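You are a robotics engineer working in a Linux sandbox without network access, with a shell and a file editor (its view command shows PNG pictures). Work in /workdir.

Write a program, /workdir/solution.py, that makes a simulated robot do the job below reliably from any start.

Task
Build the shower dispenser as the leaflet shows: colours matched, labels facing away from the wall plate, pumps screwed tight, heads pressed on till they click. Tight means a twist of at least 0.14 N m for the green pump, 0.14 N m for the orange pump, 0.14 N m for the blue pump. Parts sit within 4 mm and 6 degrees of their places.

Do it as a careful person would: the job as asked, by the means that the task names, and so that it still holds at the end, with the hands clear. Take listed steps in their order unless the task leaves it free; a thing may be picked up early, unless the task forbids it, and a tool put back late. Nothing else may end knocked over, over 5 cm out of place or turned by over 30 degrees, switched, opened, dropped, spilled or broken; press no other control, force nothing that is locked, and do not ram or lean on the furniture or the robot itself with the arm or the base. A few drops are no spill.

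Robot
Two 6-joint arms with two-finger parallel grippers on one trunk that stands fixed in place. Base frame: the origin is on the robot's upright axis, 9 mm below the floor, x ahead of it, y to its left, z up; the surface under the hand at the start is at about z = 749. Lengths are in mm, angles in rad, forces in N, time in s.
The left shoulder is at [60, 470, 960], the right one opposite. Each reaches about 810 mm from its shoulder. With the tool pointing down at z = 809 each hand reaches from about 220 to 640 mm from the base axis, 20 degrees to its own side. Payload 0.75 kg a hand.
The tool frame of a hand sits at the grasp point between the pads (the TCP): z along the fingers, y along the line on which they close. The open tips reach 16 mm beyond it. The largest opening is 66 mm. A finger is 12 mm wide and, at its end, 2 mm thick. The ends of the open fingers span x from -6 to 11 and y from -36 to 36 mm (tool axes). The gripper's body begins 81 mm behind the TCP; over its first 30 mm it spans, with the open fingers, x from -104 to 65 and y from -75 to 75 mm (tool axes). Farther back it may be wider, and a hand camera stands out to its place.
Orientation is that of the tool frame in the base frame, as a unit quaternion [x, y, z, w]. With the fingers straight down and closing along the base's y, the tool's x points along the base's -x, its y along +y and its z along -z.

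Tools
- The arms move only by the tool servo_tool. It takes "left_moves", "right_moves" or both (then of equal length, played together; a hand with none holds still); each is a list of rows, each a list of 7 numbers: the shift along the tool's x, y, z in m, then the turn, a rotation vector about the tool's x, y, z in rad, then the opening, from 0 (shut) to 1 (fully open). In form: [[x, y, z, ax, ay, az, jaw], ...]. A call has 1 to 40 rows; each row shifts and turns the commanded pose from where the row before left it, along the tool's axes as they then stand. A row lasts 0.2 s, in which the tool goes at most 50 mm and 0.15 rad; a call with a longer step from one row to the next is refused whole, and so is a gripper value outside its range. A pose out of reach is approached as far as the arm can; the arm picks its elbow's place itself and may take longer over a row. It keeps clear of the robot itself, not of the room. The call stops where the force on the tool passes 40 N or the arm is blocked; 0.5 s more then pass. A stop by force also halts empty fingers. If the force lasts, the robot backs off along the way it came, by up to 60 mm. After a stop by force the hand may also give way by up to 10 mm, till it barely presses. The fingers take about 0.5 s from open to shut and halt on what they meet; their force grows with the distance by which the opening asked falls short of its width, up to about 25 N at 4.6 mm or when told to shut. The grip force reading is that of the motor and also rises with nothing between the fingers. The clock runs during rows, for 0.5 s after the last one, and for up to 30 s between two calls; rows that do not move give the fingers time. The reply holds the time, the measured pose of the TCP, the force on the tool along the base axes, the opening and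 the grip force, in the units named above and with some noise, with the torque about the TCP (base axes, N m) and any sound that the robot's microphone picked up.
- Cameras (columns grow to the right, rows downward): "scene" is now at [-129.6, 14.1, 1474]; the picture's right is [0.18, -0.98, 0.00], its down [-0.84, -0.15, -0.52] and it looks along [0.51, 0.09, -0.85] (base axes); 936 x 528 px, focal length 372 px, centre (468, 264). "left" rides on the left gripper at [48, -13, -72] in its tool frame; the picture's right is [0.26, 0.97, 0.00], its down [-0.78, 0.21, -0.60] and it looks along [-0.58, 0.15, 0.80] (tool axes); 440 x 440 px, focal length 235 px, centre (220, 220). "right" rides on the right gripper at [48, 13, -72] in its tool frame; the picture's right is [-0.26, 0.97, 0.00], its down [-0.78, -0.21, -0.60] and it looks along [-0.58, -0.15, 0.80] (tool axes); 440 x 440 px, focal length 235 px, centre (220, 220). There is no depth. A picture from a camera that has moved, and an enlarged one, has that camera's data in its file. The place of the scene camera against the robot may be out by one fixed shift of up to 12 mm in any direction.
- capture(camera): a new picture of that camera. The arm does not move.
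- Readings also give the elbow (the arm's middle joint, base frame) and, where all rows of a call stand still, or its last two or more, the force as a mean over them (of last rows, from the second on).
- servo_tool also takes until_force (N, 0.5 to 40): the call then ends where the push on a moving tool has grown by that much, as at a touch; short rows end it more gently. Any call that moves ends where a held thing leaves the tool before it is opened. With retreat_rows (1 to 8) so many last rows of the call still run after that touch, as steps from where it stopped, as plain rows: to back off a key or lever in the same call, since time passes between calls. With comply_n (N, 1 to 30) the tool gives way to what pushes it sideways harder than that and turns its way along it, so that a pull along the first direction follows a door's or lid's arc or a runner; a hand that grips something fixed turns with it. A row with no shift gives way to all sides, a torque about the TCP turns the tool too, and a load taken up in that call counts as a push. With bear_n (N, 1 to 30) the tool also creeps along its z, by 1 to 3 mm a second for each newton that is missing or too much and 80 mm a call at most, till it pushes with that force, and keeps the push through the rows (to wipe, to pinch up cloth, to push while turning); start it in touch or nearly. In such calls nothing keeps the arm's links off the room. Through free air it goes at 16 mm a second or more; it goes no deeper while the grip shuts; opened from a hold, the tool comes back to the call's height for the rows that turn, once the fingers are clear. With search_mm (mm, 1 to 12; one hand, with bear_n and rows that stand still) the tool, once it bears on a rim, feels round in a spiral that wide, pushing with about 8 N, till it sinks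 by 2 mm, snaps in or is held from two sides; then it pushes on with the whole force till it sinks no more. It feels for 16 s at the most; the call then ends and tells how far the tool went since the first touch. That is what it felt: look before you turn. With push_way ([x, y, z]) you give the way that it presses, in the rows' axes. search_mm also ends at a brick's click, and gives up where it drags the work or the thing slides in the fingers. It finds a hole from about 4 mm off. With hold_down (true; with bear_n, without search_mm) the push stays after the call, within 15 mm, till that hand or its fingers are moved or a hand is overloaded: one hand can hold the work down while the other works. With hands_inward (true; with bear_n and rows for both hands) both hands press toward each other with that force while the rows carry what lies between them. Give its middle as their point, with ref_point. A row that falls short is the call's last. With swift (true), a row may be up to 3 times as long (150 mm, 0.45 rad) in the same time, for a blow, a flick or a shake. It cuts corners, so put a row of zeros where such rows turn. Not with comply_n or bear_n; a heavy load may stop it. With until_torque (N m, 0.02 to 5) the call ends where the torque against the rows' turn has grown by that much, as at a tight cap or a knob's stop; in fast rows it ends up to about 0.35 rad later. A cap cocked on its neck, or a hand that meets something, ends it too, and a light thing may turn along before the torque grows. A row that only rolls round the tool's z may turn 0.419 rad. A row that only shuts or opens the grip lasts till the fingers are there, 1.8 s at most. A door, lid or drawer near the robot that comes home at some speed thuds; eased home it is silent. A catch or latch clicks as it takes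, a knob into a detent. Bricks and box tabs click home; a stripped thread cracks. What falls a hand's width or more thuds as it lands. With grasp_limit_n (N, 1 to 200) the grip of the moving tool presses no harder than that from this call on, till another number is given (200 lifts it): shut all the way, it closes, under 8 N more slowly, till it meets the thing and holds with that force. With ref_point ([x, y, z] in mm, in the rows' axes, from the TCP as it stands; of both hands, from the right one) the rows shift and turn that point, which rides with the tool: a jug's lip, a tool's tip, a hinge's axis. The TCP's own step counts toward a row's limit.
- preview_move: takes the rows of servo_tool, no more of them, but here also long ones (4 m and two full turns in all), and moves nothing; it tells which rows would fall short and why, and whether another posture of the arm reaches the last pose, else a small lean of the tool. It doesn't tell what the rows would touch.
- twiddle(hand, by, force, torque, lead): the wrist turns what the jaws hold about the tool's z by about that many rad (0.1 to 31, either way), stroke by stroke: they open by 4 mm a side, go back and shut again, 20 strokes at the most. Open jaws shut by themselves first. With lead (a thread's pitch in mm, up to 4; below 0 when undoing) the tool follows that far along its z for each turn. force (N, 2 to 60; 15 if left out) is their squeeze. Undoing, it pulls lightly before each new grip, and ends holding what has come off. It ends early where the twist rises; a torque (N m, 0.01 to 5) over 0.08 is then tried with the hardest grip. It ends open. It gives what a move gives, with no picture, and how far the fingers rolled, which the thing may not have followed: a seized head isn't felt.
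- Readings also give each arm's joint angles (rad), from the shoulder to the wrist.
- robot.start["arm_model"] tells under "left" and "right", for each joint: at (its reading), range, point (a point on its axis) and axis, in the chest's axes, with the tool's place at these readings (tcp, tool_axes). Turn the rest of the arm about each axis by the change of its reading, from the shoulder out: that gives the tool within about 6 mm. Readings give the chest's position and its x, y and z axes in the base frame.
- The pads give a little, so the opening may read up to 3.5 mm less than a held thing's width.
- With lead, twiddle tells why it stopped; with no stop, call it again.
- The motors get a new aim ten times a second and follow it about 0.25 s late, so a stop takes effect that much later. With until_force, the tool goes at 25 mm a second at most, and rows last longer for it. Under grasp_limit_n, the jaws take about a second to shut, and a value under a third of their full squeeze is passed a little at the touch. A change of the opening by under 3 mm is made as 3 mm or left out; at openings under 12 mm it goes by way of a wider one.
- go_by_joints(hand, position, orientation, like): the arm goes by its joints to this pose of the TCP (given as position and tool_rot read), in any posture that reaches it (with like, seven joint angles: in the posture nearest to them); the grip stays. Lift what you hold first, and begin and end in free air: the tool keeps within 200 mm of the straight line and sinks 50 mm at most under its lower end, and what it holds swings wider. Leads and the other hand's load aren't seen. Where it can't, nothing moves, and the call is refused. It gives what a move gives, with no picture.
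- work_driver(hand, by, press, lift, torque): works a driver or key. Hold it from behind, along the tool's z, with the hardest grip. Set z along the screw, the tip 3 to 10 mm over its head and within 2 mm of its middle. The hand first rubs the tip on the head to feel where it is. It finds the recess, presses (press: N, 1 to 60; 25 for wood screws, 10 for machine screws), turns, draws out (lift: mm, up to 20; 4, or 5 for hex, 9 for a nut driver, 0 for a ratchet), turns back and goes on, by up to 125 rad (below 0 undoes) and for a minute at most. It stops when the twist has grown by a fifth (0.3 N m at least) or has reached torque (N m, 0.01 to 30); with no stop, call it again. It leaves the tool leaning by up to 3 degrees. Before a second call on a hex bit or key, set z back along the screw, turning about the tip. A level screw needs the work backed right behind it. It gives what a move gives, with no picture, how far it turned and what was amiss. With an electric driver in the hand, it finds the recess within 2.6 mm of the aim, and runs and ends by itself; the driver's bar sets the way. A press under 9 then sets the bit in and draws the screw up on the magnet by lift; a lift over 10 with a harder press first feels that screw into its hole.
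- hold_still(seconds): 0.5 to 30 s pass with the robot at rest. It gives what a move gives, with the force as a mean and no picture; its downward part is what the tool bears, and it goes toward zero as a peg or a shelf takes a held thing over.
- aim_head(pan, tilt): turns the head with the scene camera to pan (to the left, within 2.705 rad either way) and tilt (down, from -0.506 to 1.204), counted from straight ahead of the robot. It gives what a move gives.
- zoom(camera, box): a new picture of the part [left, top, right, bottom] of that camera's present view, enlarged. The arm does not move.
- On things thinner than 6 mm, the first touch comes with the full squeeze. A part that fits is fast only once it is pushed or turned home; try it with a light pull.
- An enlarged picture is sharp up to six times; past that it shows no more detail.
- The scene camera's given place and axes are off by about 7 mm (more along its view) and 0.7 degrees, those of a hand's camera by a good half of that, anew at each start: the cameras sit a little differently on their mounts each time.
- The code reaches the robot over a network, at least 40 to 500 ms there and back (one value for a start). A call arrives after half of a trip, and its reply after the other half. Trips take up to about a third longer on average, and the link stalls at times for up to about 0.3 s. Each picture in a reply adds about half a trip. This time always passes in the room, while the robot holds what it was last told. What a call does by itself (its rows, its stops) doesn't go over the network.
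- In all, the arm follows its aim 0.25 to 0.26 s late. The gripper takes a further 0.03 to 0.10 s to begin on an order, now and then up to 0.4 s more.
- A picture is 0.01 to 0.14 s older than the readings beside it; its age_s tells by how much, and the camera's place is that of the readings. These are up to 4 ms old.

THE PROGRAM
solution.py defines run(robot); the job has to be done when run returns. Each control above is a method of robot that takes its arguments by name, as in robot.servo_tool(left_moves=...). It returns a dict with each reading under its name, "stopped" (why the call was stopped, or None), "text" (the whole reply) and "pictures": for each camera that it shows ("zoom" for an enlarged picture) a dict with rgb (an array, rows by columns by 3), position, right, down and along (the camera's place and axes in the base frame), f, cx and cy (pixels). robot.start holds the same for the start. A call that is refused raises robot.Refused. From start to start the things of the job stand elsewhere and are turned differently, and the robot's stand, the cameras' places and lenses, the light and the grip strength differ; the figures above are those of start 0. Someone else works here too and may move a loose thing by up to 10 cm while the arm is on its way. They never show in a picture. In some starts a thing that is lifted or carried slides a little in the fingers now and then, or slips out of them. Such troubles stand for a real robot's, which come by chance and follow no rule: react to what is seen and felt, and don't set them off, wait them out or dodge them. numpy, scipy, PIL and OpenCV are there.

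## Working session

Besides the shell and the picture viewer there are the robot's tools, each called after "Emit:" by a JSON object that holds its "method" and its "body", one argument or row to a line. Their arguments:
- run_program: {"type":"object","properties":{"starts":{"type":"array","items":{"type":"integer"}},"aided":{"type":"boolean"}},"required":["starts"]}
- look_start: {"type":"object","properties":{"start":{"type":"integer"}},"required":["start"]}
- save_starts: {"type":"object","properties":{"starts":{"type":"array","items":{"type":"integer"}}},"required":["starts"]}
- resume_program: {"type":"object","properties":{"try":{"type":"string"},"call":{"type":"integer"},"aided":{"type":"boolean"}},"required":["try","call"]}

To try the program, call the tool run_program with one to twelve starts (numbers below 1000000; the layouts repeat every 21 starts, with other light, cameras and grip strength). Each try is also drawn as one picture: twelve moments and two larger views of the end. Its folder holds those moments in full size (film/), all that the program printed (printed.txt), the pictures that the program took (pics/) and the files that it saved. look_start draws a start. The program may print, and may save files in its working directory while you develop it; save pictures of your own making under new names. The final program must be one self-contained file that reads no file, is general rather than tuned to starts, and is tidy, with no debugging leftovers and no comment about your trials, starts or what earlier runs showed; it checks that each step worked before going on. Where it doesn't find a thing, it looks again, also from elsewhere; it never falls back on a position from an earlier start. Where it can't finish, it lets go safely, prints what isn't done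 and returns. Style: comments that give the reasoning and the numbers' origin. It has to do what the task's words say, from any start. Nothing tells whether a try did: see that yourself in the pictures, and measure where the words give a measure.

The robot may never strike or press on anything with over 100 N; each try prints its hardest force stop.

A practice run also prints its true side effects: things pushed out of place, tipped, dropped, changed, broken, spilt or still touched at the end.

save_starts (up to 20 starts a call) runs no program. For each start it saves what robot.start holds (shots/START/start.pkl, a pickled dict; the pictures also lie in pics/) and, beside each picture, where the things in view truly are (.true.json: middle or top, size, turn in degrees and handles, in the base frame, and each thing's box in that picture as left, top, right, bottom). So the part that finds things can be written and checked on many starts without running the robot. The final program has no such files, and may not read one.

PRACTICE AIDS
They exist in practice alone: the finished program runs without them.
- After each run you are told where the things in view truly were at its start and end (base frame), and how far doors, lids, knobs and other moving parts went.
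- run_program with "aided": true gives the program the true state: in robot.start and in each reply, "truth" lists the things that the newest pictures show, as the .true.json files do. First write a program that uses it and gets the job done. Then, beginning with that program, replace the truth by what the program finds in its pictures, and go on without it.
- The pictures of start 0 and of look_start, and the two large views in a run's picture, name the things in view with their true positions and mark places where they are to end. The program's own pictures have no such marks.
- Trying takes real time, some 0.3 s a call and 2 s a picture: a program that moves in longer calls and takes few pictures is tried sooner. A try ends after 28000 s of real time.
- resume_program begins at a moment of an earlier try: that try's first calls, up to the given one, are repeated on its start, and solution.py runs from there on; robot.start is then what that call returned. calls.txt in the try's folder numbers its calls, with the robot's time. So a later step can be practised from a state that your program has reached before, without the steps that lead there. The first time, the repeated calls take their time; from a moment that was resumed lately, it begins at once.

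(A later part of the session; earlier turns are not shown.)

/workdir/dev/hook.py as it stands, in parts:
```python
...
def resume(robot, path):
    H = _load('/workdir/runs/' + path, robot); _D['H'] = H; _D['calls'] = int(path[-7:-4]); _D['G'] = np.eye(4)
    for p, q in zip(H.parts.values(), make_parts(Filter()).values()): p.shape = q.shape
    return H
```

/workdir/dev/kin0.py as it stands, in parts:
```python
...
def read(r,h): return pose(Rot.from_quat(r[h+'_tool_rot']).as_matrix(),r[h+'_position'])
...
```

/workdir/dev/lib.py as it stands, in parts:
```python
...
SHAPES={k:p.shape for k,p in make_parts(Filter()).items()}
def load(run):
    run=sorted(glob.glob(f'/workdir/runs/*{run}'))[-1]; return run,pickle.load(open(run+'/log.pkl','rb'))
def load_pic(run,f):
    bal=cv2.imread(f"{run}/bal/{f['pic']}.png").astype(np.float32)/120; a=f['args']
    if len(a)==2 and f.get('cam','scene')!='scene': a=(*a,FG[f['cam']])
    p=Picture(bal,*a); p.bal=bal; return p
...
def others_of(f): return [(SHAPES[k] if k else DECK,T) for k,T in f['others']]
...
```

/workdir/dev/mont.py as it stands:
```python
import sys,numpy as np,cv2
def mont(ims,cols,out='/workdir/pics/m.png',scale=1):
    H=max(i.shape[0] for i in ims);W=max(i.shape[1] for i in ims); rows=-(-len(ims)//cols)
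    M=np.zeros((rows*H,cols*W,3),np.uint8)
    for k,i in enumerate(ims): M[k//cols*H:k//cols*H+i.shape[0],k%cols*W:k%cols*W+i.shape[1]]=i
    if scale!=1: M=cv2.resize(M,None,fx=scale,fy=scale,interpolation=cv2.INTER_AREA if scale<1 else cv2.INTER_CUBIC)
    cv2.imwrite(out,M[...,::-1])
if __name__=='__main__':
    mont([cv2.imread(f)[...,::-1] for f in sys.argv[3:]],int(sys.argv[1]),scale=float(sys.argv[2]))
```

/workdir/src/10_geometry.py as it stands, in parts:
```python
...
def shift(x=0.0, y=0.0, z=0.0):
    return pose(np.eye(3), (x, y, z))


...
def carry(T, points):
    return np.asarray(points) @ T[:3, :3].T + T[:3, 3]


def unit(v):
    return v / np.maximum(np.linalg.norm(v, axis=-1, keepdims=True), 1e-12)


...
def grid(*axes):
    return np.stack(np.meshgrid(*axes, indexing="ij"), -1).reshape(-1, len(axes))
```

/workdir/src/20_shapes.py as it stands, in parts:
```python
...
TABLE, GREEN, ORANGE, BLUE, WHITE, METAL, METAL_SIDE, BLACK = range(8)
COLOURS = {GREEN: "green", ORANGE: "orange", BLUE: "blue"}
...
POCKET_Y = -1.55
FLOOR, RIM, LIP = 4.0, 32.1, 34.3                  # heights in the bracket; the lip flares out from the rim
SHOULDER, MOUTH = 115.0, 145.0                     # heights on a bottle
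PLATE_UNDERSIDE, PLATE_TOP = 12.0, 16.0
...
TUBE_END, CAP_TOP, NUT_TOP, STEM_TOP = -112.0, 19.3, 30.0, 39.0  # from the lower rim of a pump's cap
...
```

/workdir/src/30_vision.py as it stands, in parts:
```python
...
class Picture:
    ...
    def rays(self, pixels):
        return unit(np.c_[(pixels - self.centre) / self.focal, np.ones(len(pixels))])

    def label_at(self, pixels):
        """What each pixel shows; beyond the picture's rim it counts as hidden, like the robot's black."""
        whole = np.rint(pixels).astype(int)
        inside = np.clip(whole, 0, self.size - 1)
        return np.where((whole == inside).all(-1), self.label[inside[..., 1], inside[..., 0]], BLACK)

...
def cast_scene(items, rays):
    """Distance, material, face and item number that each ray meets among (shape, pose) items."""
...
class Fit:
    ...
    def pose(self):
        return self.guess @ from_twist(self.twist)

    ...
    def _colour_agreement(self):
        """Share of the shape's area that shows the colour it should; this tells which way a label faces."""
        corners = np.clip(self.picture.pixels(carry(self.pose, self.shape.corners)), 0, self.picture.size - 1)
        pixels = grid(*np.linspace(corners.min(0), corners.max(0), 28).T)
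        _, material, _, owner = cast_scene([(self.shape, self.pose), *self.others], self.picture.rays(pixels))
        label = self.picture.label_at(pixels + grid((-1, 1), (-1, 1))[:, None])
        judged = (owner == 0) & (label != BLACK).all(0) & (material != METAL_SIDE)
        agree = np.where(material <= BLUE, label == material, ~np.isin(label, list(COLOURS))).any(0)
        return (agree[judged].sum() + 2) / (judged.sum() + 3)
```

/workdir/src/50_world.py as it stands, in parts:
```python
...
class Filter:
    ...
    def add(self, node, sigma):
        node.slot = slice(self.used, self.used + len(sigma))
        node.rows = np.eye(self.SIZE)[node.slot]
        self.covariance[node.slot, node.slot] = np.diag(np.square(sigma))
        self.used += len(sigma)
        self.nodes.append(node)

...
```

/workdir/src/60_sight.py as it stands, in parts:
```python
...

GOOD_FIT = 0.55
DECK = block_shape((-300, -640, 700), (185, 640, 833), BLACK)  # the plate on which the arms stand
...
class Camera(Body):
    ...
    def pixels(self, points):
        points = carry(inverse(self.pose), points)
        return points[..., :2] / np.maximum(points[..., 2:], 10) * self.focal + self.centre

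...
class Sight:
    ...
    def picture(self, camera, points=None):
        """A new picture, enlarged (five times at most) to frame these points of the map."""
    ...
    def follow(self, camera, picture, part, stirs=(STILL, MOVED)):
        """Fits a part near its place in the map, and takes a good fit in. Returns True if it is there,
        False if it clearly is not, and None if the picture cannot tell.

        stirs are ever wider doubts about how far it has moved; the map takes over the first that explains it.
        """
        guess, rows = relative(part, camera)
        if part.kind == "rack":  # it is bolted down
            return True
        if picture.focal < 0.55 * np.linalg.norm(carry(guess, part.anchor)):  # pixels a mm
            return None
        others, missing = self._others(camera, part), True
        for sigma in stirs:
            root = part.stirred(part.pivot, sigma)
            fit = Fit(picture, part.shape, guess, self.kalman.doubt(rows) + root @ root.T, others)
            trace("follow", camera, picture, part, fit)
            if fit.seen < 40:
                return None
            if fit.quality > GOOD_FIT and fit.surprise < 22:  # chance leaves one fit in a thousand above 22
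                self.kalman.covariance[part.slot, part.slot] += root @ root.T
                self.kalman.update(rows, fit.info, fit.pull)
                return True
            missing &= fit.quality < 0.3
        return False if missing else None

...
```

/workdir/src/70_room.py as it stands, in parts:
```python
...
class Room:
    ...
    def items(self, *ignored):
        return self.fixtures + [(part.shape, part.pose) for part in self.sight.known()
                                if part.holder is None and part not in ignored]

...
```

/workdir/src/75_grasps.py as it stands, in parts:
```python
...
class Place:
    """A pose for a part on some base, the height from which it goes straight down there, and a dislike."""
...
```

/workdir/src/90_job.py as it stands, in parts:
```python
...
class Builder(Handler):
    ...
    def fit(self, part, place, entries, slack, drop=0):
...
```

```bash
cd /workdir && cat src/80_handler.py src/90_job.py dev/hook.py dev/e3.py dev/build.py
```

```text
# ---------------------------------------------------------------------------------------------
# Finding, taking and putting parts
# ---------------------------------------------------------------------------------------------

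READY = 75.0  # the hand looks at a part from this far back before it takes it, and after it has let go


def facing(arm, waist, radius, height, tilt=0.0, swing=0.0, roll=0.0):
    """Joint angles with the tool at a radius from the shoulder, tilted outwards from straight down."""
    tool = (shift(60, -470 * arm.side, height) @ turn("z", arm.side * waist) @ shift(x=radius)
            @ turn("z", arm.side * swing) @ turn("y", np.pi - tilt) @ turn("z", arm.side * roll))
    return joints_for(arm.side, tool)


class Handler:
    """Finds parts, takes them and puts them down, one arm at a time."""

    def __init__(self, robot):
        self.robot, self.kalman = robot, Filter()
        self.sight = Sight(robot, self.kalman)
        self.parts, self.table = self.sight.parts, self.sight.table
        self.arms = [Arm(robot, self.kalman, name) for name in ("left", "right")]
        self.room = Room(self.sight, self.arms)

    def park(self, arm):
        """Takes the arm out to its own side, clear of the work and of the scene camera's view."""
        parked = facing(arm, -0.62, 295, 1060)
        if abs(arm.q - parked)[:3].max() > 0.1:
            arm.move(self.room.route(arm, parked), FAST)

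    def travel(self, arm, q):
        for other in self.arms:
            if other is not arm:
                self.park(other)
        arm.move(self.room.route(arm, np.clip(q, JOINT_LOW, JOINT_HIGH)), FAST)

    @staticmethod
    def settle(arm, tool, within, point=(0, 0, TIP_REACH)):
        """Comes to a pose in stages, and corrects until a point of the tool is that close across the table."""
        back = unit(arm.model.pose[:3, 3] - tool[:3, 3])
        arm.move(arm.line_to(shift(*8 * back) @ tool), SLOW)
        for distance in (3, 0, 0, 0, 0) if within < 1 else (0, 0, 0):
            arm.move([arm.nearest(shift(*distance * back) @ tool, point)], CREEP)
            miss = carry(arm.model.pose, point) - carry(tool, point)
            trace("say", "      settle", miss)
            if distance == 0 and np.linalg.norm(miss * (1, 1, 0.3)) < within:
                break

    def look(self, arm, touched=(), close_on=None):
        """Brings the map up to date with a picture from the hand. Returns it, and the verdict on each part."""
        picture = self.sight.picture(arm.camera, close_on)
        verdicts = {}
        for part in sorted(self.sight.known(), key=lambda part: part in touched):
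            stirs = (GRIPPED, SLIPPED) if part.holder else (TOUCHED if part in touched else STILL, MOVED)
            verdicts[part] = self.sight.follow(arm.camera, picture, part, stirs)
        trace("look", self, arm, verdicts)
        return picture, verdicts

    def survey(self):
        """Looks the whole table over with the scene camera, for parts that are new or have moved."""
        for arm in self.arms:
            self.park(arm)
        sight = self.sight
        if sight.scene is None:
            sight.aim_scene_camera()
        picture = sight.panorama()
        verdicts = {part: part.known and sight.follow(sight.scene, picture, part) for part in self.parts.values()}
        # A part that is half hidden is found once the thing in front of it is in the map.
        for part in 2 * list(self.parts.values()):
            if not verdicts[part] and sight.find(sight.scene, picture, part):
                verdicts[part] = True
        for part, verdict in verdicts.items():
            part.known = verdict is not False
        trace("look", self, None, verdicts)

    def calibrate(self, arm):
        """Looks at the table in five unlike postures, which sorts out the errors of the arm and its camera."""
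        height = self.table.pose[2, 3] + 215
        for waist, radius, tilt, swing, roll in ((0.2, 340, 0, 0, -0.3), (0.95, 430, 0.25, -0.9, 1.3),
                                                 (0.7, 520, 0, 0, 2.6), (0.6, 590, 0.55, 0.8, -0.4),
                                                 (0.15, 470, 0.1, 0, -1.9)):
            self.travel(arm, facing(arm, waist, radius, height, tilt, swing, roll))
            picture, _ = self.look(arm)
            for part in self.parts.values():
                if not part.known:
                    self.sight.find(arm.camera, picture, part)

    def view(self, points, distance, shunned=(), arms=None):
        """Takes a hand to where its camera sees most of these points, away from the shunned eyes. Returns the arm."""
        middle, options = points.mean(0), []
        attitudes = np.array([turn("z", a) @ turn("y", np.pi - tilt) @ turn("z", roll)
                              for a, tilt, roll in grid(full_circle(12), (0.1, 0.45, 0.8), full_circle(8))])
        for arm in arms or self.arms:
            # The middle is to show above the fingertips, a quarter of the way down the picture.
            tools = attitudes.copy()
            tools[:, :3, 3] = middle - tools[:, :3, :3] @ carry(arm.camera.local, distance * unit(np.array([0, -0.35, 1])))
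            q = arm.model.solve(tools)
            costs = strain(q) + 0.5 * np.linalg.norm((q - arm.q) * (2, 1, 1, 1, 1, 0.6), axis=1)
            options += [(costs[k], arm, tools[k]) for k in np.flatnonzero(within_range(q))]
        balls, items, best = hand_balls(FULL_OPENING), self.room.items(), (np.inf, None, None)
        for cost, arm, tool in sorted(options, key=lambda option: option[0]):
            eye, centres = tool @ arm.camera.local, carry(tool, balls[:, :3])
            cost += sum(6 * np.exp(-np.linalg.norm(eye[:3, 3] - old) / (0.5 * distance)) for old in shunned)
            if (cost < best[0] and (centres[:, 2] - balls[:, 3]).min() > self.table.pose[2, 3] + 25
                    and clearance(items, centres, balls[:, 3]) > 25):
                seen = arm.camera.framed(carry(inverse(eye), points)) & self.sight.unhidden(eye[:3, 3], points)
                best = min(best, (cost + 10 * (1 - seen.mean()), arm, tool), key=lambda option: option[0])
        _, arm, tool = best
        if arm is None:
            raise Setback("no hand can get a view")
        arm.jaw = FULL_OPENING
        self.travel(arm, arm.model.solve(tool))
        return arm

    def confirm(self, arm, part):
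        """Looks for the part where the hand expects it, and failing that all over the picture."""
        picture, verdicts = self.look(arm, [part])
        if verdicts[part] or self.look(arm, [part], carry(part.pose, part.shape.corners * 1.5))[1][part]:
            return True
        if not self.sight.find(arm.camera, picture, part, any_rest=True):
            raise Setback(f"the {part.name} is not where it was")
        return False

    def pick(self, part, goals, travel=LIFT):
        """Takes the part with the arm and grasp that best get it to one of the goals, and lifts it."""
        seen = False
        for _ in range(6):
            planner = Planner(self.room, part, goals, grasps_for(part.kind))
            poses = equivalents(part, part.pose)
            tools = poses[:, None] @ planner.tools
            costs = planner.costs(Place(part, np.eye(4), travel))
            # Once the hand is there, it keeps its grasp unless another is much better.
            costs += [(2 if seen else 0.2) * np.linalg.norm(arm.model.solve(backed_off(tools, READY)) - arm.q, axis=-1)
                      for arm in self.arms]
            number, choice, _ = planner.cheapest(costs.min(1))
            arm, grasp, spin = self.arms[number], planner.grasps[choice], costs[number, :, choice].argmin()
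            tool = tools[spin, choice]
            ready = np.clip(arm.model.solve(backed_off(tool, READY)), JOINT_LOW, JOINT_HIGH)
            trace("plan", self, part, arm, grasp, tool, costs[number, spin, choice])
            if seen and abs(ready - arm.q).max() < 0.15:
                break
            arm.jaw = FULL_OPENING
            self.travel(arm, ready)
            seen = self.confirm(arm, part)
        else:
            raise Setback(f"the {part.name} does not keep still")

        self.kalman.redefine(part.slot, adjoint(inverse(poses[spin]) @ part.pose) @ part.rows)
        part.local = poses[spin]
        arm.jaw = grasp.opening
        self.settle(arm, backed_off(tool, 36 if part.kind in ("bottle", "bracket") else 24), 1.5)
        arm.move(arm.line_to(backed_off(tool, 8)), SLOW)
        arm.move(arm.line_to(tool), CREEP, touching=True)
        arm.set_jaw(0)
        trace("gripped", self, part, arm, grasp)
        if not max(grasp.width - 5, 0.3) < arm.opening < grasp.width + 3:
            arm.set_jaw(grasp.opening)
            arm.move(arm.line_to(backed_off(tool, READY)), SLOW)
            raise Setback(f"the fingers missed the {part.name}")
        self.kalman.hand_over(part, arm.model)
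        self.kalman.loosen([part], part.pivot, GRIPPED)
        arm.held = part
        arm.move(arm.line_to(shift(z=travel + 15) @ tool), SLOW)
        self.check_grip(arm)
        return arm

    def check_grip(self, arm, touched=(), close_on=None):
        """Sees how the part sits in the fingers, and that it still does."""
        verdicts = self.look(arm, touched, close_on)[1]
        if verdicts[arm.held] is False:
            raise Setback(f"the {arm.held.name} has slipped")
        return verdicts

    def bring(self, part, goals, travel=LIFT):
        """Gets the part to just above one of the goals. Returns the arm that holds it, and the place."""
        for _ in range(5):
            arm = self.pick(part, goals, travel)
            number, held = self.arms.index(arm), Grasp(inverse(part.local), arm.opening, 0)
            planner = Planner(self.room, part, goals, [held, *grasps_for(part.kind)])
            first_costs = np.full((2, len(planner.grasps)), np.inf)
            first_costs[number, 0] = 0
            chosen = planner.cheapest(first_costs)[2]
            wanted = equivalents(part, chosen.pose)[planner.costs(chosen)[number, :, 0].argmin()]
            place = Place(chosen.base, inverse(chosen.base.pose) @ wanted, chosen.travel)
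            trace("bring", self, part, arm, place, chosen in goals)
            self.travel(arm, arm.model.solve(self.above(arm, place, place.travel + 25)))
            if chosen in goals:
                return arm, place
            self.set_down(arm, place)
            travel = LIFT
        raise Setback(f"the {part.name} gets no nearer to its place")

    @staticmethod
    def above(arm, place, height):
        """The tool's pose with its load this high above a place."""
        return shift(z=height) @ place.pose @ inverse(arm.held.local)

    def set_down(self, arm, place):
        """Stands the held part on the table."""
        part = arm.held
        self.check_grip(arm)
        self.settle(arm, self.above(arm, place, 10), 2, part.local[:3, 3])
        arm.move(arm.line_to(self.above(arm, place, -1)), CREEP, touching=True)
        self.release(arm)
        self.sight.lay(part, part.rests[0], FLAT)
        self.withdraw(arm)
        self.confirm(arm, part)

    def release(self, arm):
        part, arm.held = arm.held, None
        self.kalman.hand_over(part, None)
        self.kalman.loosen([part], part.pivot, [1.5, 1.5, 3, 0.04, 0.04, 0.03])
        arm.set_jaw(arm.opening + SPARE_OPENING)

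    @staticmethod
    def withdraw(arm):
        arm.move(arm.line_to(backed_off(arm.model.pose, READY)), SLOW)

# ---------------------------------------------------------------------------------------------
# The job
# ---------------------------------------------------------------------------------------------

class Builder(Handler):

    def work_places(self):
        """Places for the bracket at which one hand can point straight down over every pocket."""
        bracket = self.parts["bracket", METAL]
        poses = np.array([shift(x, y) @ turn("z", a)
                          for x, y, a in grid(np.arange(280, 560, 20), np.arange(-440, 441, 20), full_circle(24))])
        pockets = placed_balls(poses, np.array([(x, 0, 0) for x in STATION.values()]))
        radii = np.array([np.linalg.norm(pockets - (60, y, 0), axis=-1) for y in (470, -470)])
        near, far = radii.max(2).min(0), radii.max(2).max(0)
        keep = (near < 500) & (radii.min((0, 2)) > 300)
        poses, cost = poses[keep], (np.maximum(far - 700, 0) / 40)[keep]
        skin = placed_balls(self.table.pose @ poses, grid(np.linspace(-118, 118, 9), (-32, 0, 32), (10,)))
        gaps = np.minimum(clearance(self.room.items(bracket), skin, 25) + 25, self.sight.inside_rim(skin).min(1) - 40)
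        plate = self.parts["plate", METAL]
        gaps = np.minimum(gaps, clearance([(plate.shape, plate.pose)], skin, 70) + 25)
        cost = cost + 8 * np.exp(-(gaps - 20) / 15)
        return [Place(self.table, poses[k], cost=cost[k]) for k in np.argsort(cost)[:20] if gaps[k] > 15]

    @staticmethod
    def height(part, place):
        return part.pose[2, 3] - place.pose[2, 3]

    def feed(self, arm, place, entry, level, slack):
        """Lowers the held part until its section at this level is in an opening that it meets at the entry height."""
        part = arm.held
        for attempt in range(8):
            self.check_grip(arm, [place.base])
            if part.shape.reach < 40:
                self.check_grip(arm, close_on=np.vstack([carry(part.pose, part.shape.corners), carry(shift(z=entry - 5) @ place.pose, part.shape.corners)]))
            point = carry(part.local, (0, 0, level))
            self.settle(arm, self.above(arm, place, entry + 3), slack, point)
            arm.move([arm.nearest(self.above(arm, place, entry - 8), point)], CREEP, touching=True)
            trace("say", "FEED", part.name, part.pose[:3, 3] - place.pose[:3, 3] - (0, 0, entry))
            if self.height(part, place) < entry - 4.5:
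                return
            arm.move(arm.line_to(self.above(arm, place, entry + 20)), SLOW)
        raise Setback(f"the {part.name} does not go in")

    def fit(self, part, place, entries, slack, drop=0):
        arm, place = self.bring(part, [place])
        trace("stage", self, part.name + " above")
        for entry, level in entries:
            self.feed(arm, place, entry, level, slack)
        arm.move(arm.line_to(self.above(arm, place, drop)), CREEP, touching=True)
        trace("say", "DOWN", part.pose[:3, 3] - place.pose[:3, 3])
        self.release(arm)
        self.withdraw(arm)
        self.look(arm, [part, place.base])
        trace("say", "RESULT", part.name, to_twist(inverse(place.pose) @ part.pose) * (1, 1, 1, 57, 57, 57))
        trace("stage", self, part.name)

    def build(self):
        self.survey()
        self.room.fence_off_leaflet()
        for arm in self.arms[::-1]:
            self.calibrate(arm)
        trace("stage", self, "calibrated")
        bracket = self.parts["bracket", METAL]
        self.set_down(*self.bring(bracket, self.work_places()))
        trace("stage", self, "bracket")
        for colour, x in STATION.items():
            self.fit(self.parts["bottle", colour], Place(bracket, shift(x, POCKET_Y, FLOOR), 35), [(LIP - FLOOR, 0)], 1.2)
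        self.fit(self.parts["plate", METAL], Place(bracket, shift(0, POCKET_Y, FLOOR + SHOULDER - PLATE_UNDERSIDE), 45),
                 [(MOUTH - SHOULDER, PLATE_UNDERSIDE)], 0.7)
        for colour in COLOURS:
            self.fit(self.parts["collar", colour], Place(self.parts["bottle", colour], shift(z=119), 30), [(26, 0)], 0.5, 1)
        for colour in COLOURS:
            self.fit(self.parts["pump", colour], Place(self.parts["bottle", colour], shift(z=136), 125), [(121, TUBE_END), (36, -27)], 1)


def run(robot):
    Builder(robot).build()

# ---- dev hooks ----
import pickle, time, traceback, os
np.set_printoptions(precision=1, suppress=True, linewidth=200)
_D = dict(calls=0, pics=0, log=[], fits=[], truth={}, t=0, fl=[])
_COL = {'shampoo':1,'conditioner':2,'body':3,'green':1,'orange':2,'blue':3,'dispenser':METAL,'neck':METAL}
_F = None
def say(*a):
    global _F
    if _F is None: _F = open('trace.txt', 'w', buffering=1)
    print('%3d %5.0f' % (_D['calls'], _D['t']), *a, file=_F)
def _deg(v): return np.r_[v[:3], np.degrees(v[3:])]
def _nm(p): return (p.name[0] if p.material <= 3 else '') + p.kind[:2]
class _Logged:
    def __init__(s, robot): s._r = robot; s.start = robot.start; s.Refused = robot.Refused
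    def __getstate__(s): return {'x': 1}
    def __setstate__(s, d): pass
    def __getattr__(s, n):
        if n.startswith('_'): raise AttributeError(n)
        def f(**k):
            _D['calls'] += 1
            r = getattr(s._r, n)(**k); _D['t'] = r.get('t', _D['t'])
            for t in r.get('truth', []) or []:
                w = t['name'].split()
                if w[-1] != 'leaflet': _D['truth'][w[-1], _COL[w[0]]] = dict(t, call=_D['calls'])
            _D['log'].append((n, k, {a: b for a, b in r.items() if a != 'pictures'}))
            extra = [l for l in r['text'].split('\n') if not l.startswith(('t:', 'left_', 'right_', 'chest', 'head pan', 'left joints', 'right joints'))]
            if n not in ('capture', 'zoom') and (extra or r['stopped']): say('   <', n, r['stopped'], extra)
            return r
        return f
def trace(kind, *a):
    if kind == 'raw':
        pic, bal, f, c, fg = a; pic.id = '%03d' % _D['calls']; os.makedirs('bal', exist_ok=True)
        cv2.imwrite('bal/%s.png' % pic.id, np.clip(bal * 120 + .5, 0, 255).astype(np.uint8), [cv2.IMWRITE_PNG_COMPRESSION, 1]); pic.args = (f, c, fg)
    elif kind in ('follow', 'found'):
        cam, pic, part, fit = a
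        if fit.seen > 0:
            names = {id(p.shape): k for k, p in _D['H'].parts.items()}
            _D['fits'].append(dict(kind=kind, pic=pic.id, args=pic.args, cam=cam.name, part=(part.kind, part.material), guess=fit.guess, cov=fit.covariance, pose=fit.pose, held=part.holder is not None,
                quality=fit.quality, seen=fit.seen, surprise=fit.surprise, campose=cam.pose, q=cam.holder.q if cam.holder else None, others=[(names.get(id(s)), T) for s, T in fit.others]))
            if fit.seen > 40: _D['fl'].append('%s%s:%.2f' % ('+' if kind == 'found' else '', _nm(part), fit.quality) + ('!%.0f' % fit.surprise if fit.surprise > 12 else ''))
    elif kind == 'look':
        H, arm, v = a
        say('  look', arm.name[0] if arm else 's', ' '.join(_D['fl']), *(['LOST', [_nm(p) for p in v if v[p] is False]] if False in v.values() else []), *(['in hand', _deg(to_twist(inverse(_D['G']) @ inverse(arm.held.local)))] if arm and arm.held else [])); _D['fl'].clear()
    elif kind == 'play':
        arm, q, r, touching = a; qr = np.delete(r[arm.name + '_joint angles'], 2); A = chain(arm.side, q)[2]; B = chain(arm.side, qr)[2]
        _D['log'][-1][2].update(want=q, aim=arm.aim.copy(), way=arm.way.copy(), touching=touching)
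        say('    mv', arm.name[0], 'T' if touching else ' ', B[:3, 3].round(0), 'miss', B[:3, 3] - A[:3, 3], ((qr - q) * 1e3).round().astype(int), 'F', np.round(r[arm.name + '_ft_force']).astype(int), 'op', r[arm.name + '_opening'])
    elif kind == 'plan':
        H, part, arm, g, tool, c = a
        say(' plan', part.name, arm.name, 'w', g.width, 'at', tool[:3, 3], 'tilt %.0f' % np.degrees(np.pi - lean(tool)), 'q', arm.model.solve(tool), 'cost %.1f' % c)
    elif kind == 'gripped':
        H, part, arm, g = a; _D['G'] = g.tool; say(' gripped', part.name, arm.opening, 'of', g.width, 'force', arm.reply[arm.name + '_gripper_force'])
    elif kind == 'bring':
        H, part, arm, place, goal = a; say(' bring', part.name, 'GOAL' if goal else 'relay', place.pose[:3, 3], '%.0f' % np.degrees(heading(place.pose)))
    elif kind == 'stage':
        H, name = a; say('STAGE', name, 'cpu %.0f' % time.process_time()); 
        try: pickle.dump(_dump(H), open('state_%03d.pkl' % _D['calls'], 'wb'))
        except Exception as e: say('no state', e)
    elif kind == 'say': say(' ', *a)
def _dump(o, memo=None):
    import io
    class P(pickle.Pickler):
        def persistent_id(s, x):
            if isinstance(x, _Logged): return 'robot'
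            if isinstance(x, type) and globals().get(x.__name__) is x and x.__name__ != 'Rotation': return x.__name__
            for n in ('DECK', 'LEAFLET'):
                if x is globals()[n]: return n
    b = io.BytesIO(); P(b).dump(o); return b.getvalue()
def _load(path, robot):
    import io
    class U(pickle.Unpickler):
        def persistent_load(s, n): return robot if n == 'robot' else globals()[n]
    return U(io.BytesIO(pickle.load(open(path, 'rb')))).load()
_init = Handler.__init__
def _init2(s, robot): _D['H'] = s; _init(s, robot)
Handler.__init__ = _init2
_run = run
def run(robot):
    robot = _Logged(robot)
    try: (globals().get('experiment') or _run)(robot)
    except Exception: say(traceback.format_exc()); print(traceback.format_exc()[-700:])
    finally: pickle.dump(dict(log=_D['log'], fits=_D['fits']), open('log.pkl', 'wb'))

def resume(robot, path):
    H = _load('/workdir/runs/' + path, robot); _D['H'] = H; _D['calls'] = int(path[-7:-4]); _D['G'] = np.eye(4)
    for p, q in zip(H.parts.values(), make_parts(Filter()).values()): p.shape = q.shape
    return H
def _wp(self):
    return [Place(self.table, shift(x,y)@turn("z",a)) for x,y,a in ((470,130,1.3),(470,130,-1.84))] 
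def experiment(robot):
    H=resume(robot,'014_start0/state_033.pkl')
    pl=H.parts['plate',METAL]
    H.set_down(*H.bring(pl,[Place(H.table,shift(380,480)@turn("z",1.57))]))
    Builder.survey=Builder.calibrate=lambda *a:None
    Builder.work_places=lambda self:[Place(self.table, shift(370,150)@turn("z",a)) for a in (-1.9,)]
    H.build()
"""build.py [final | experiment-file]"""
import sys,glob,re
s=''.join(open(f).read().rstrip('\n')+'\n\n' for f in sorted(glob.glob('/workdir/src/*.py')))
s=re.sub(r'\n{4,}','\n\n\n',s).rstrip('\n')+'\n'
if sys.argv[1:]==['final']:
    s=re.sub(r'^ *trace\(.*\)\n','',s,flags=re.M)
else:
    s+=open('/workdir/dev/hook.py').read()
    for f in sys.argv[1:]: s+=open(f).read()
compile(s,'solution.py','exec'); open('/workdir/solution.py','w').write(s); print(len(s.split('\n')),'lines')
```

View /workdir/pics/m.png

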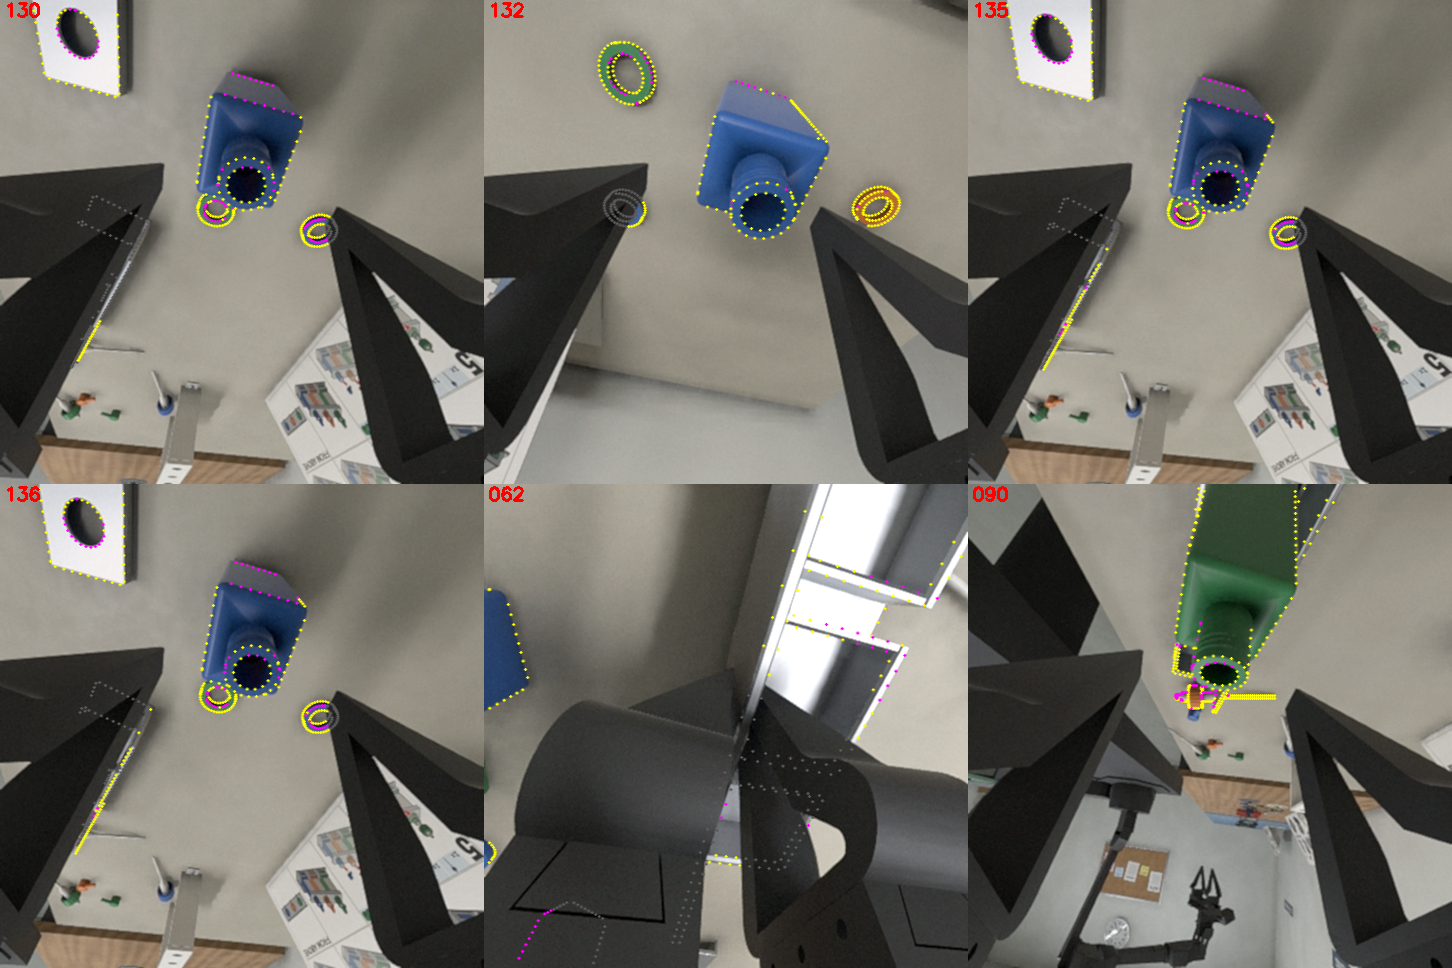

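```bash
cd /workdir; cat dev/show.py; ls runs/017_start0; tail -50 runs/017_start0/trace.txt | cut -c1-260; head -5 runs/017_start0/calls.txt | cut -c1-200; tail -5 runs/017_start0/calls.txt | cut -c1-200
```

```text
"""show.py run scale cols pic... ; prefix r = refit with present code, p = plain"""
from lib import *
run,D=load(sys.argv[1]); sc=float(sys.argv[2]); ims=[]
for a in sys.argv[4:]:
    n='%03d'%int(a.lstrip('rp')); F={f['part']:f for f in D['fits'] if f['pic']==n}
    pic=load_pic(run,next(iter(F.values())) if F else dict(pic=n,args=(1,(0,0)))); im=to_im(pic,sc)
    for k,f in F.items():
        if a[0]=='p': break
        T=f['pose']
        if a[0]=='r':
            fit=Fit(pic,SHAPES[k],f['guess'],f['cov'],others_of(f)); T=fit.pose; print(n,k,'%.2f -> %.2f'%(f['quality'],fit.quality),'seen %.0f sur %.0f'%(fit.seen,fit.surprise))
        draw(im,pic,SHAPES[k],T,others_of(f),sc)
    cv2.putText(im,n,(4,16),0,.6,(255,0,0),2); ims.append(im)
mont(ims,int(sys.argv[3]))
bal
calls.txt
film
film.png
log.pkl
pics
printed.txt
solution.py
state_053.pkl
state_070.pkl
state_082.pkl
state_090.pkl
state_100.pkl
state_108.pkl
trace.txt
113   231         settle [-0.9 -1.2 -1.8]
114   232     mv l   [616. 109. 883.] miss [-1.3  0.9 -3.3] [ 2  0  8 -8  0  2] F [-16   9  -2] op 59.0
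114   232         settle [-1.1  1.1 -3.2]
115   233     mv l   [622. 102. 865.] miss [ 1.9 -0.   6.1] [ -2   5 -30  -3  20   5] F [-23  11   1] op 59.0
116   235     mv l T [619. 100. 846.] miss [-1.2  0.3 -4.7] [  0  -1  18   5 -12  -9] F [ 8 -4  4] op 59.0
117   237  gripped blue bottle 45.3 of 46 force 25.3
118   238     mv l   [620. 100. 883.] miss [-0.2  0.7 -2.8] [  0  -5  18  -1 -12  -6] F [ 6 -3 -8] op 45.3
119   238   look l bbo:0.77 gco:0.81 bco:0.83 in hand [-3.2 -0.2  4.3 -0.6 -0.1 -0.6]
119   238  bring blue bottle relay [510.  385.  744.5] 90
120   247     mv l   [509. 379. 881.] miss [ 0.6 -0.2 -1.7] [-3  2  0  5 -6 -4] F [-1 -1  4] op 45.3
121   247   look l bbo:0.64 pl:0.70 gco:0.74 oco:0.85 bco:0.78 in hand [-3.  -0.3  4.5  0.2  0.3 -0.2]
122   249     mv l   [508. 379. 859.] miss [ 0.4 -1.   3.4] [ 2 -6 -2 -1  4  2] F [ 2 -1  5] op 45.3
123   250     mv l   [507. 379. 847.] miss [ 0.2 -0.  -0.6] [ 0  1  1  0 -3 -1] F [ 2 -2  4] op 45.3
123   250         settle [ 0.1 -0.6 -0.5]
124   252     mv l T [507. 381. 838.] miss [0.1 1.  1.8] [-2 -4  1 -2  2  1] F [ 2 -1  6] op 45.3
126   257     mv l   [507. 362. 910.] miss [-1.3  1.  -0.3] [ 0  1  1 -2  7  4] F [ 1 -1 -8] op 58.3
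127   257   look l pl:0.65 gco:0.78 oco:0.85 bco:0.76 bbo:0.69
127   257  plan blue bottle left w 46 at [509.6 384.1 844.8] tilt 0 q [ 0.2  0.5  1.6  0.   1.  -1.4] cost 0.2
128   260     mv l   [512. 380. 923.] miss [ 1.5 -0.8  0.1] [ -1   4  -6   4   0 -11] F [0 0 5] op 66.0
129   260   look l br:0.72 pl:0.59 gco:0.62 bco:0.77 bbo:0.48 bbo:0.48
130   260   look l br:0.72 pl:0.58 gco:0.64 bco:0.76 bbo:0.48 bbo:0.48
130   260  plan blue bottle left w 46 at [514.2 374.4 827. ] tilt 2 q [0.2 0.5 1.6 0.1 0.9 0.2] cost 0.4
131   266     mv l   [513. 373. 906.] miss [-0.5  0.1  0.5] [ 1 -2  2 -1  1  4] F [0 2 4] op 66.0
132   266   look l +bbo:0.68!26 gco:0.73 oco:0.86 bco:0.80 bbo:0.29!17 bbo:0.43
133   266   look l gco:0.72 oco:0.86 bco:0.81 bbo:0.46!26 bbo:0.41
133   266  plan blue bottle left w 46 at [509.6 383.8 844.8] tilt 0 q [ 0.2  0.5  1.6  0.   1.  -1.4] cost 0.3
134   273     mv l   [508. 381. 925.] miss [-1.7  1.   1.8] [ 0 -8  6 -4  2 -2] F [-10   1   1] op 66.0
135   273   look l +bbo:0.73 br:0.65 pl:0.59 gco:0.69 bco:0.77 bbo:0.46 bbo:0.46
136   273   look l br:0.69 pl:0.60 gco:0.68 bco:0.77 bbo:0.45 bbo:0.45
136   273 Traceback (most recent call last):
  File "solution.py", line 1892, in run
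    try: (globals().get('experiment') or _run)(robot)
         ~~~~~~~~~~~~~~~~~~~~~~~~~~~~~~~~~~~~~^^^^^^^
  File "solution.py", line 1908, in experiment
    H.build()
    ~~~~~~~^^
  File "solution.py", line 1801, in build
    self.fit(self.parts["bottle", colour], Place(bracket, shift(x, POCKET_Y, FLOOR), 35), [(LIP - FLOOR, 0)], 1.2)
    ~~~~~~~~^^^^^^^^^^^^^^^^^^^^^^^^^^^^^^^^^^^^^^^^^^^^^^^^^^^^^^^^^^^^^^^^^^^^^^^^^^^^^^^^^^^^^^^^^^^^^^^^^^^^^^
  File "solution.py", line 1779, in fit
    arm, place = self.bring(part, [place])
                 ~~~~~~~~~~^^^^^^^^^^^^^^^
  File "solution.py", line 1692, in bring
    arm = self.pick(part, goals, travel)
  File "solution.py", line 1659, in pick
    seen = self.confirm(arm, part)
  File "solution.py", line 1636, in confirm
    raise Setback(f"the {part.name} is not where it was")
<run_path>.Setback: the blue bottle is not where it was

1 0.3 s capture
2 0.8 s capture
3 5.7 s servo_tool
4 10.1 s servo_tool
5 11.7 s aim_head
132 266.5 s capture
133 267.2 s capture
134 273.0 s servo_tool
135 273.4 s capture
136 274.3 s capture
```

```bash
cd /workdir && cat dev/lib.py dev/crop.py; python3 -c "
import cv2,numpy as np
im=cv2.imread('runs/017_start0/bal/130.png').astype(float)/120
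for (u,v) in ((235,85),(225,75),(250,90),(210,120),(250,130),(225,168),(200,150)):
    print(u,v,im[v-1:v+2,u-1:u+2].mean((0,1)).round(2))
im=cv2.imread('runs/017_start0/bal/132.png').astype(float)/120
for (u,v) in ((260,100),(240,90),(280,110),(220,150)):
    print(u,v,im[v-1:v+2,u-1:u+2].mean((0,1)).round(2))
"
```

```text
import glob,sys,pickle,time,types
sys.path.insert(0,'/workdir/dev')
from mont import mont
TR=[]
def trace(*a):
    if a[0]=='raw': a[1].bal=a[2]
    else: TR.append(a)
for _f in sorted(glob.glob('/workdir/src/*.py')): exec(compile(open(_f).read(),_f,'exec'))
np.set_printoptions(precision=1,suppress=True,linewidth=200)
COL={'shampoo':1,'conditioner':2,'body':3,'green':1,'orange':2,'blue':3,'dispenser':METAL,'neck':METAL}
def tkey(t):
    w=t['name'].split(); return w[-1],(WHITE if w[-1]=='leaflet' else COL[w[0]])
def terr(part,t):
    T=part.pose; c=carry(T,part.shape.middle); return np.r_[c-t['centre'],0 if part.round else (np.degrees(heading(T))-t['yaw']+(90 if part.kind=='plate' else 180))%(180 if part.kind=='plate' else 360)-(90 if part.kind=='plate' else 180),np.degrees(lean(T))-t['tilt']]
def rgb_of(pic):
    L,G,O,B,_=pic.signals; l=np.exp(L); g=l+G*2/3; r=g+O; b=l+B*2/3
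    return np.clip(255*(np.clip(np.dstack([r,g,b])-.04,0,9)*[.56,.54,.49])**.8,0,255).astype(np.uint8)
def overlay(sight,cam,pic,sc=1,parts=None):
    im=to_im(pic,sc)
    for p in parts or sight.known():
        o=Outline(pic,p.shape,inverse(cam.pose)@p.pose,sight._others(cam,p))
        for u,v in (o.pixels+.5)*sc-.5: cv2.circle(im,(int(round(u*8)),int(round(v*8))),6,(255,0,255),-1,cv2.LINE_AA,3)
    return im
class Replay:
    def __init__(s,log): s.log=log; s.i=0; s.start=log[0][2]
    def __getattr__(s,n):
        def f(**k):
            while s.log[s.i][0]!=n: s.i+=1
            s.i+=1; return s.log[s.i-1][2]
        return f

SHAPES={k:p.shape for k,p in make_parts(Filter()).items()}
def load(run):
    run=sorted(glob.glob(f'/workdir/runs/*{run}'))[-1]; return run,pickle.load(open(run+'/log.pkl','rb'))
def load_pic(run,f):
    bal=cv2.imread(f"{run}/bal/{f['pic']}.png").astype(np.float32)/120; a=f['args']
    if len(a)==2 and f.get('cam','scene')!='scene': a=(*a,FG[f['cam']])
    p=Picture(bal,*a); p.bal=bal; return p
_st=pickle.load(open('/workdir/shots/0/start.pkl','rb'))
FG={h:Arm(types.SimpleNamespace(start=_st,capture=lambda camera:_st),Filter(),h).camera.fingers(66) for h in('left','right')}
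def others_of(f): return [(SHAPES[k] if k else DECK,T) for k,T in f['others']]
def draw(im,pic,shape,T,others,sc):
    o=Outline(pic,shape,T,others)
    if len(o)==0: return
    off,st=o.steps(3); noise=np.hypot(.45,.15*o.scale)[:,None]; m=(st*np.exp(-(off/noise/1.2)**2/2)).sum(1); w=m/(m+.1); unc=o.uncovered()
    for (u,v),a,b in zip((o.pixels+.5)*sc-.5,w,unc): cv2.circle(im,(int(round(u*8)),int(round(v*8))),7,(255,255,0) if a>.5 else (255,0,255) if b else (90,90,90),-1,cv2.LINE_AA,3)
def to_im(pic,sc): return cv2.resize(np.clip(255*(pic.bal*[.56,.54,.49])**.8,0,255).astype(np.uint8),None,fx=sc,fy=sc,interpolation=cv2.INTER_CUBIC)
"""crop.py run cols kind pic... : enlarged refits of one kind of part"""
from lib import *
run,D=load(sys.argv[1]); ims=[]
for a in sys.argv[4:]:
    n='%03d'%int(a); F={f['part']:f for f in D['fits'] if f['pic']==n and f['part'][0] in sys.argv[3] and f['seen']>30}
    for k,f in F.items():
        pic=load_pic(run,f); fit=Fit(pic,SHAPES[k],f['guess'],f['cov'],others_of(f)); T=fit.pose
        c=np.clip(pic.pixels(carry(T,SHAPES[k].corners)),0,pic.size); lo=np.maximum(c.min(0)-4,0); sc=min(12,round(440/((c.max(0)+4-lo).max()),1))
        im=to_im(pic,sc); draw(im,pic,SHAPES[k],T,others_of(f),sc); u,v=(lo*sc).astype(int); im=im[v:v+440,u:u+440].copy()
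        cv2.putText(im,'%s %.2f>%.2f c%.2f'%(n,f['quality'],fit.quality,fit._colour_agreement()),(4,16),0,.6,(255,0,0),2); ims.append(im)
mont(ims,int(sys.argv[2]))
235 85 [0.44 0.47 0.58]
225 75 [0.49 0.52 0.61]
250 90 [0.4  0.43 0.54]
210 120 [0.07 0.21 0.48]
250 130 [0.03 0.11 0.29]
225 168 [0.04 0.03 0.11]
200 150 [0.18 0.34 0.68]
260 100 [0.62 0.72 1.07]
240 90 [0.62 0.74 1.07]
280 110 [0.58 0.69 1.05]
220 150 [0.15 0.36 0.79]
```

```bash
cd /workdir && ls runs; cat > dev/t10.py <<'E'
from lib import *
res={}
for r in sys.argv[1:]:
    run,D=load(r); seen=set()
    for f in D['fits']:
        if f['part'][0]!='bottle' or f['quality']<.4 or (f['pic'],f['part']) in seen: continue
        seen.add((f['pic'],f['part']))
        pic=load_pic(run,f); T=f['pose']; c=f['part'][1]
        for side in (-1,1):
            P=carry(T,grid(np.linspace(-16,16,7),[side*23.2],np.linspace(47,98,9)))
            d=cast_scene([(SHAPES[f['part']],T),*others_of(f)],unit(P))[0]
            px=pic.pixels(P); vis=(d>np.linalg.norm(P,axis=1)-1)&(pic.label_at(px)!=BLACK)
            if vis.sum()<20: continue
            graze=abs(unit(P.mean(0))@T[:3,1]); u,v=px[vis].round().astype(int).T
            s=pic.signals[c][v,u]/np.exp(pic.signals[0][v,u])
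            res.setdefault((c,side),[]).append((np.median(s),graze,(pic.label[v,u]==c).mean(),f['cam']=='scene'))
np.set_printoptions(precision=2)
for k,v in sorted(res.items()):
    v=np.array(v); 
    for lo,hi in ((0,.08),(.08,.2),(.2,1)):
        w=v[(v[:,1]>lo)&(v[:,1]<=hi)]
        if len(w): print(k,lo,len(w),np.percentile(w[:,0],[0,5,50,95,100]),np.percentile(w[:,2],[0,50,100]))
E
python3 dev/t10.py 017_start0 013_start0 013_start6 014_start0 2>&1 | tail -30
```

```text
002_start1
003_start1
004_start1
005_start0
005_start1
006_start1
006_start5
007_start12
007_start14
007_start2
007_start3
007_start4
007_start9
008_start0
008_start1
009_start11
009_start6
010_start0
011_start0
012_start0
013_start0
013_start6
014_start0
014_start6
015_start1
016_start6
017_start0
(1, -1) 0 2 [-0.31 -0.31 -0.31 -0.3  -0.3 ] [0.06 0.06 0.06]
(1, -1) 0.08 2 [-0.34 -0.34 -0.33 -0.33 -0.33] [0. 0. 0.]
(1, -1) 0.2 1 [-0.35 -0.35 -0.35 -0.35 -0.35] [0. 0. 0.]
(1, 1) 0.08 1 [-0.16 -0.16 -0.16 -0.16 -0.16] [0.92 0.92 0.92]
(1, 1) 0.2 4 [-0.07 -0.05  0.07  0.11  0.11] [1. 1. 1.]
(2, -1) 0.2 3 [-0.59 -0.59 -0.56 -0.56 -0.56] [0. 0. 0.]
(2, 1) 0.08 2 [-0.24 -0.24 -0.24 -0.23 -0.23] [1. 1. 1.]
(2, 1) 0.2 9 [-0.2  -0.13  0.04  0.05  0.05] [1. 1. 1.]
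(3, -1) 0 3 [-0.43 -0.41 -0.2  -0.2  -0.2 ] [0.   0.65 0.79]
(3, -1) 0.08 2 [-0.48 -0.48 -0.48 -0.48 -0.48] [0. 0. 0.]
(3, -1) 0.2 10 [-0.57 -0.54 -0.48 -0.48 -0.48] [0. 0. 0.]
(3, 1) 0.08 1 [-0.26 -0.26 -0.26 -0.26 -0.26] [0.63 0.63 0.63]
(3, 1) 0.2 3 [-0.06 -0.05  0.05  0.07  0.08] [1. 1. 1.]
```

```bash
cd /workdir && python3 - <<'E'
import re
def sub(f,a,b):
    s=open(f).read(); assert s.count(a)==1,(f,a,s.count(a)); open(f,'w').write(s.replace(a,b))
sub('src/30_vision.py','''        _, material, _, owner = cast_scene([(self.shape, self.pose), *self.others], self.picture.rays(pixels))
        label = self.picture.label_at(pixels + grid((-1, 1), (-1, 1))[:, None])
        judged = (owner == 0) & (label != BLACK).all(0) & (material != METAL_SIDE)
''','''        rays = self.picture.rays(pixels)
        _, material, face, owner = cast_scene([(self.shape, self.pose), *self.others], rays)
        label = self.picture.label_at(pixels + grid((-1, 1), (-1, 1))[:, None])
        # Seen nearly edge on, plastic looks pale and a label looks coloured.
        grazed = (face < 3) & (abs((rays * self.pose.T[face % 3, :3]).sum(1)) < 0.2)
        judged = (owner == 0) & (label != BLACK).all(0) & (material != METAL_SIDE) & ~grazed
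''')
sub('src/60_sight.py','if fit.quality > GOOD_FIT and fit.surprise < 22:','if fit.quality > (GOOD_FIT if sigma is stirs[-1] else FAIR_FIT) and fit.surprise < 22:')
sub('src/60_sight.py','GOOD_FIT = 0.55','GOOD_FIT, FAIR_FIT = 0.55, 0.42  # the quality that a part needs when found anew, and right where it is expected')
E
cat > dev/sub.py <<'E'
def sub(f,a,b):
    f='/workdir/'+f; s=open(f).read(); assert s.count(a)==1,(f,a,s.count(a)); open(f,'w').write(s.replace(a,b))
E
cat > dev/e4.py <<'E'
def experiment(robot):
    self=resume(robot,'017_start0/state_108.pkl')
    bracket = self.parts["bracket", METAL]
    self.fit(self.parts["bottle", BLUE], Place(bracket, shift(75, POCKET_Y, FLOOR), 35), [(LIP - FLOOR, 0)], 1.2)
    self.fit(self.parts["plate", METAL], Place(bracket, shift(0, POCKET_Y, FLOOR + SHOULDER - PLATE_UNDERSIDE), 45),
             [(MOUTH - SHOULDER, PLATE_UNDERSIDE)], 0.7)
    for colour in COLOURS:
        self.fit(self.parts["collar", colour], Place(self.parts["bottle", colour], shift(z=119), 30), [(26, 0)], 0.5, 1)
    for colour in COLOURS:
        self.fit(self.parts["pump", colour], Place(self.parts["bottle", colour], shift(z=136), 125), [(121, TUBE_END), (36, -27)], 1)
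E
python3 dev/build.py dev/e4.py
```

```text
1913 lines
```

Emit:
{"method": "resume_program", "body": {
  "try": "017_start0",
  "call": 108,
  "aided": true
}}

```text
start 0: the program ran to its end; ended at 268 s after 26 calls; force stops 0; side effects: disp blue bottle is still touched; picture: runs/018_start0/film.png
truly, at the start (base frame, mm): dispenser bracket middle [467.0, 45.0, 784.0], turned -80.0 degrees; shampoo bottle middle [637.0, 193.0, 822.0], turned 9.0 degrees; green collar middle [504.0, 285.0, 754.0], turned -119.0 degrees; conditioner bottle middle [523.0, 372.0, 822.0], turned 148.0 degrees; orange collar middle [550.0, 521.0, 754.0], turned 156.0 degrees; body wash bottle middle [620.0, 100.0, 822.0], turned -71.0 degrees; blue collar middle [622.0, 287.0, 754.0], turned -38.0 degrees; neck plate middle [323.0, 163.0, 757.0], turned -93.0 degrees; green pump middle [266.0, -256.0, 761.0], turned -169.0 degrees; green pump head middle [370.0, -319.0, 758.0], turned -121.0 degrees; orange pump middle [364.0, -23.0, 761.0], turned -8.0 degrees; orange pump head middle [326.0, -242.0, 758.0], turned 128.0 degrees; blue pump middle [478.0, -169.0, 761.0], turned 177.0 degrees; blue pump head middle [306.0, -92.0, 758.0], turned 150.0 degrees
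truly, at the end (base frame, mm): dispenser bracket middle [370.0, 150.0, 784.0], turned -109.0 degrees; shampoo bottle middle [392.0, 221.0, 826.0], turned -110.0 degrees; green collar middle [504.0, 285.0, 754.0], turned -119.0 degrees; conditioner bottle middle [368.0, 149.0, 826.0], turned -109.0 degrees; orange collar middle [550.0, 521.0, 754.0], turned 156.0 degrees; body wash bottle middle [508.0, 384.0, 855.0], turned 90.0 degrees; blue collar middle [622.0, 287.0, 754.0], turned -38.0 degrees; neck plate middle [384.0, 480.0, 757.0], turned 90.0 degrees; green pump middle [266.0, -256.0, 761.0], turned -169.0 degrees; green pump head middle [370.0, -319.0, 758.0], turned -121.0 degrees; orange pump middle [364.0, -26.0, 761.0], turned -75.0 degrees; orange pump head middle [326.0, -242.0, 758.0], turned 128.0 degrees; blue pump middle [478.0, -169.0, 761.0], turned 177.0 degrees; blue pump head middle [306.0, -92.0, 758.0], turned 150.0 degrees; dispenser leaflet middle [803.0, 48.0, 882.0], turned -92.0 degrees
ne 1906, in experiment
    self.fit(self.parts["bottle", BLUE], Place(bracket, shift(75, POCKET_Y, FLOOR), 35), [(LIP - FLOOR, 0)], 1.2)
    ~~~~~~~~^^^^^^^^^^^^^^^^^^^^^^^^^^^^^^^^^^^^^^^^^^^^^^^^^^^^^^^^^^^^^^^^^^^^^^^^^^^^^^^^^^^^^^^^^^^^^^^^^^^^^
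  File "solution.py", line 1782, in fit
    arm, place = self.bring(part, [place])
                 ~~~~~~~~~~^^^^^^^^^^^^^^^
  File "solution.py", line 1695, in bring
    arm = self.pick(part, goals, travel)
  File "solution.py", line 1682, in pick
    self.check_grip(arm)
    ~~~~~~~~~~~~~~~^^^^^
  File "solution.py", line 1689, in check_grip
    raise Setback(f"the {arm.held.name} has slipped")
<run_path>.Setback: the blue bottle has slipped
```

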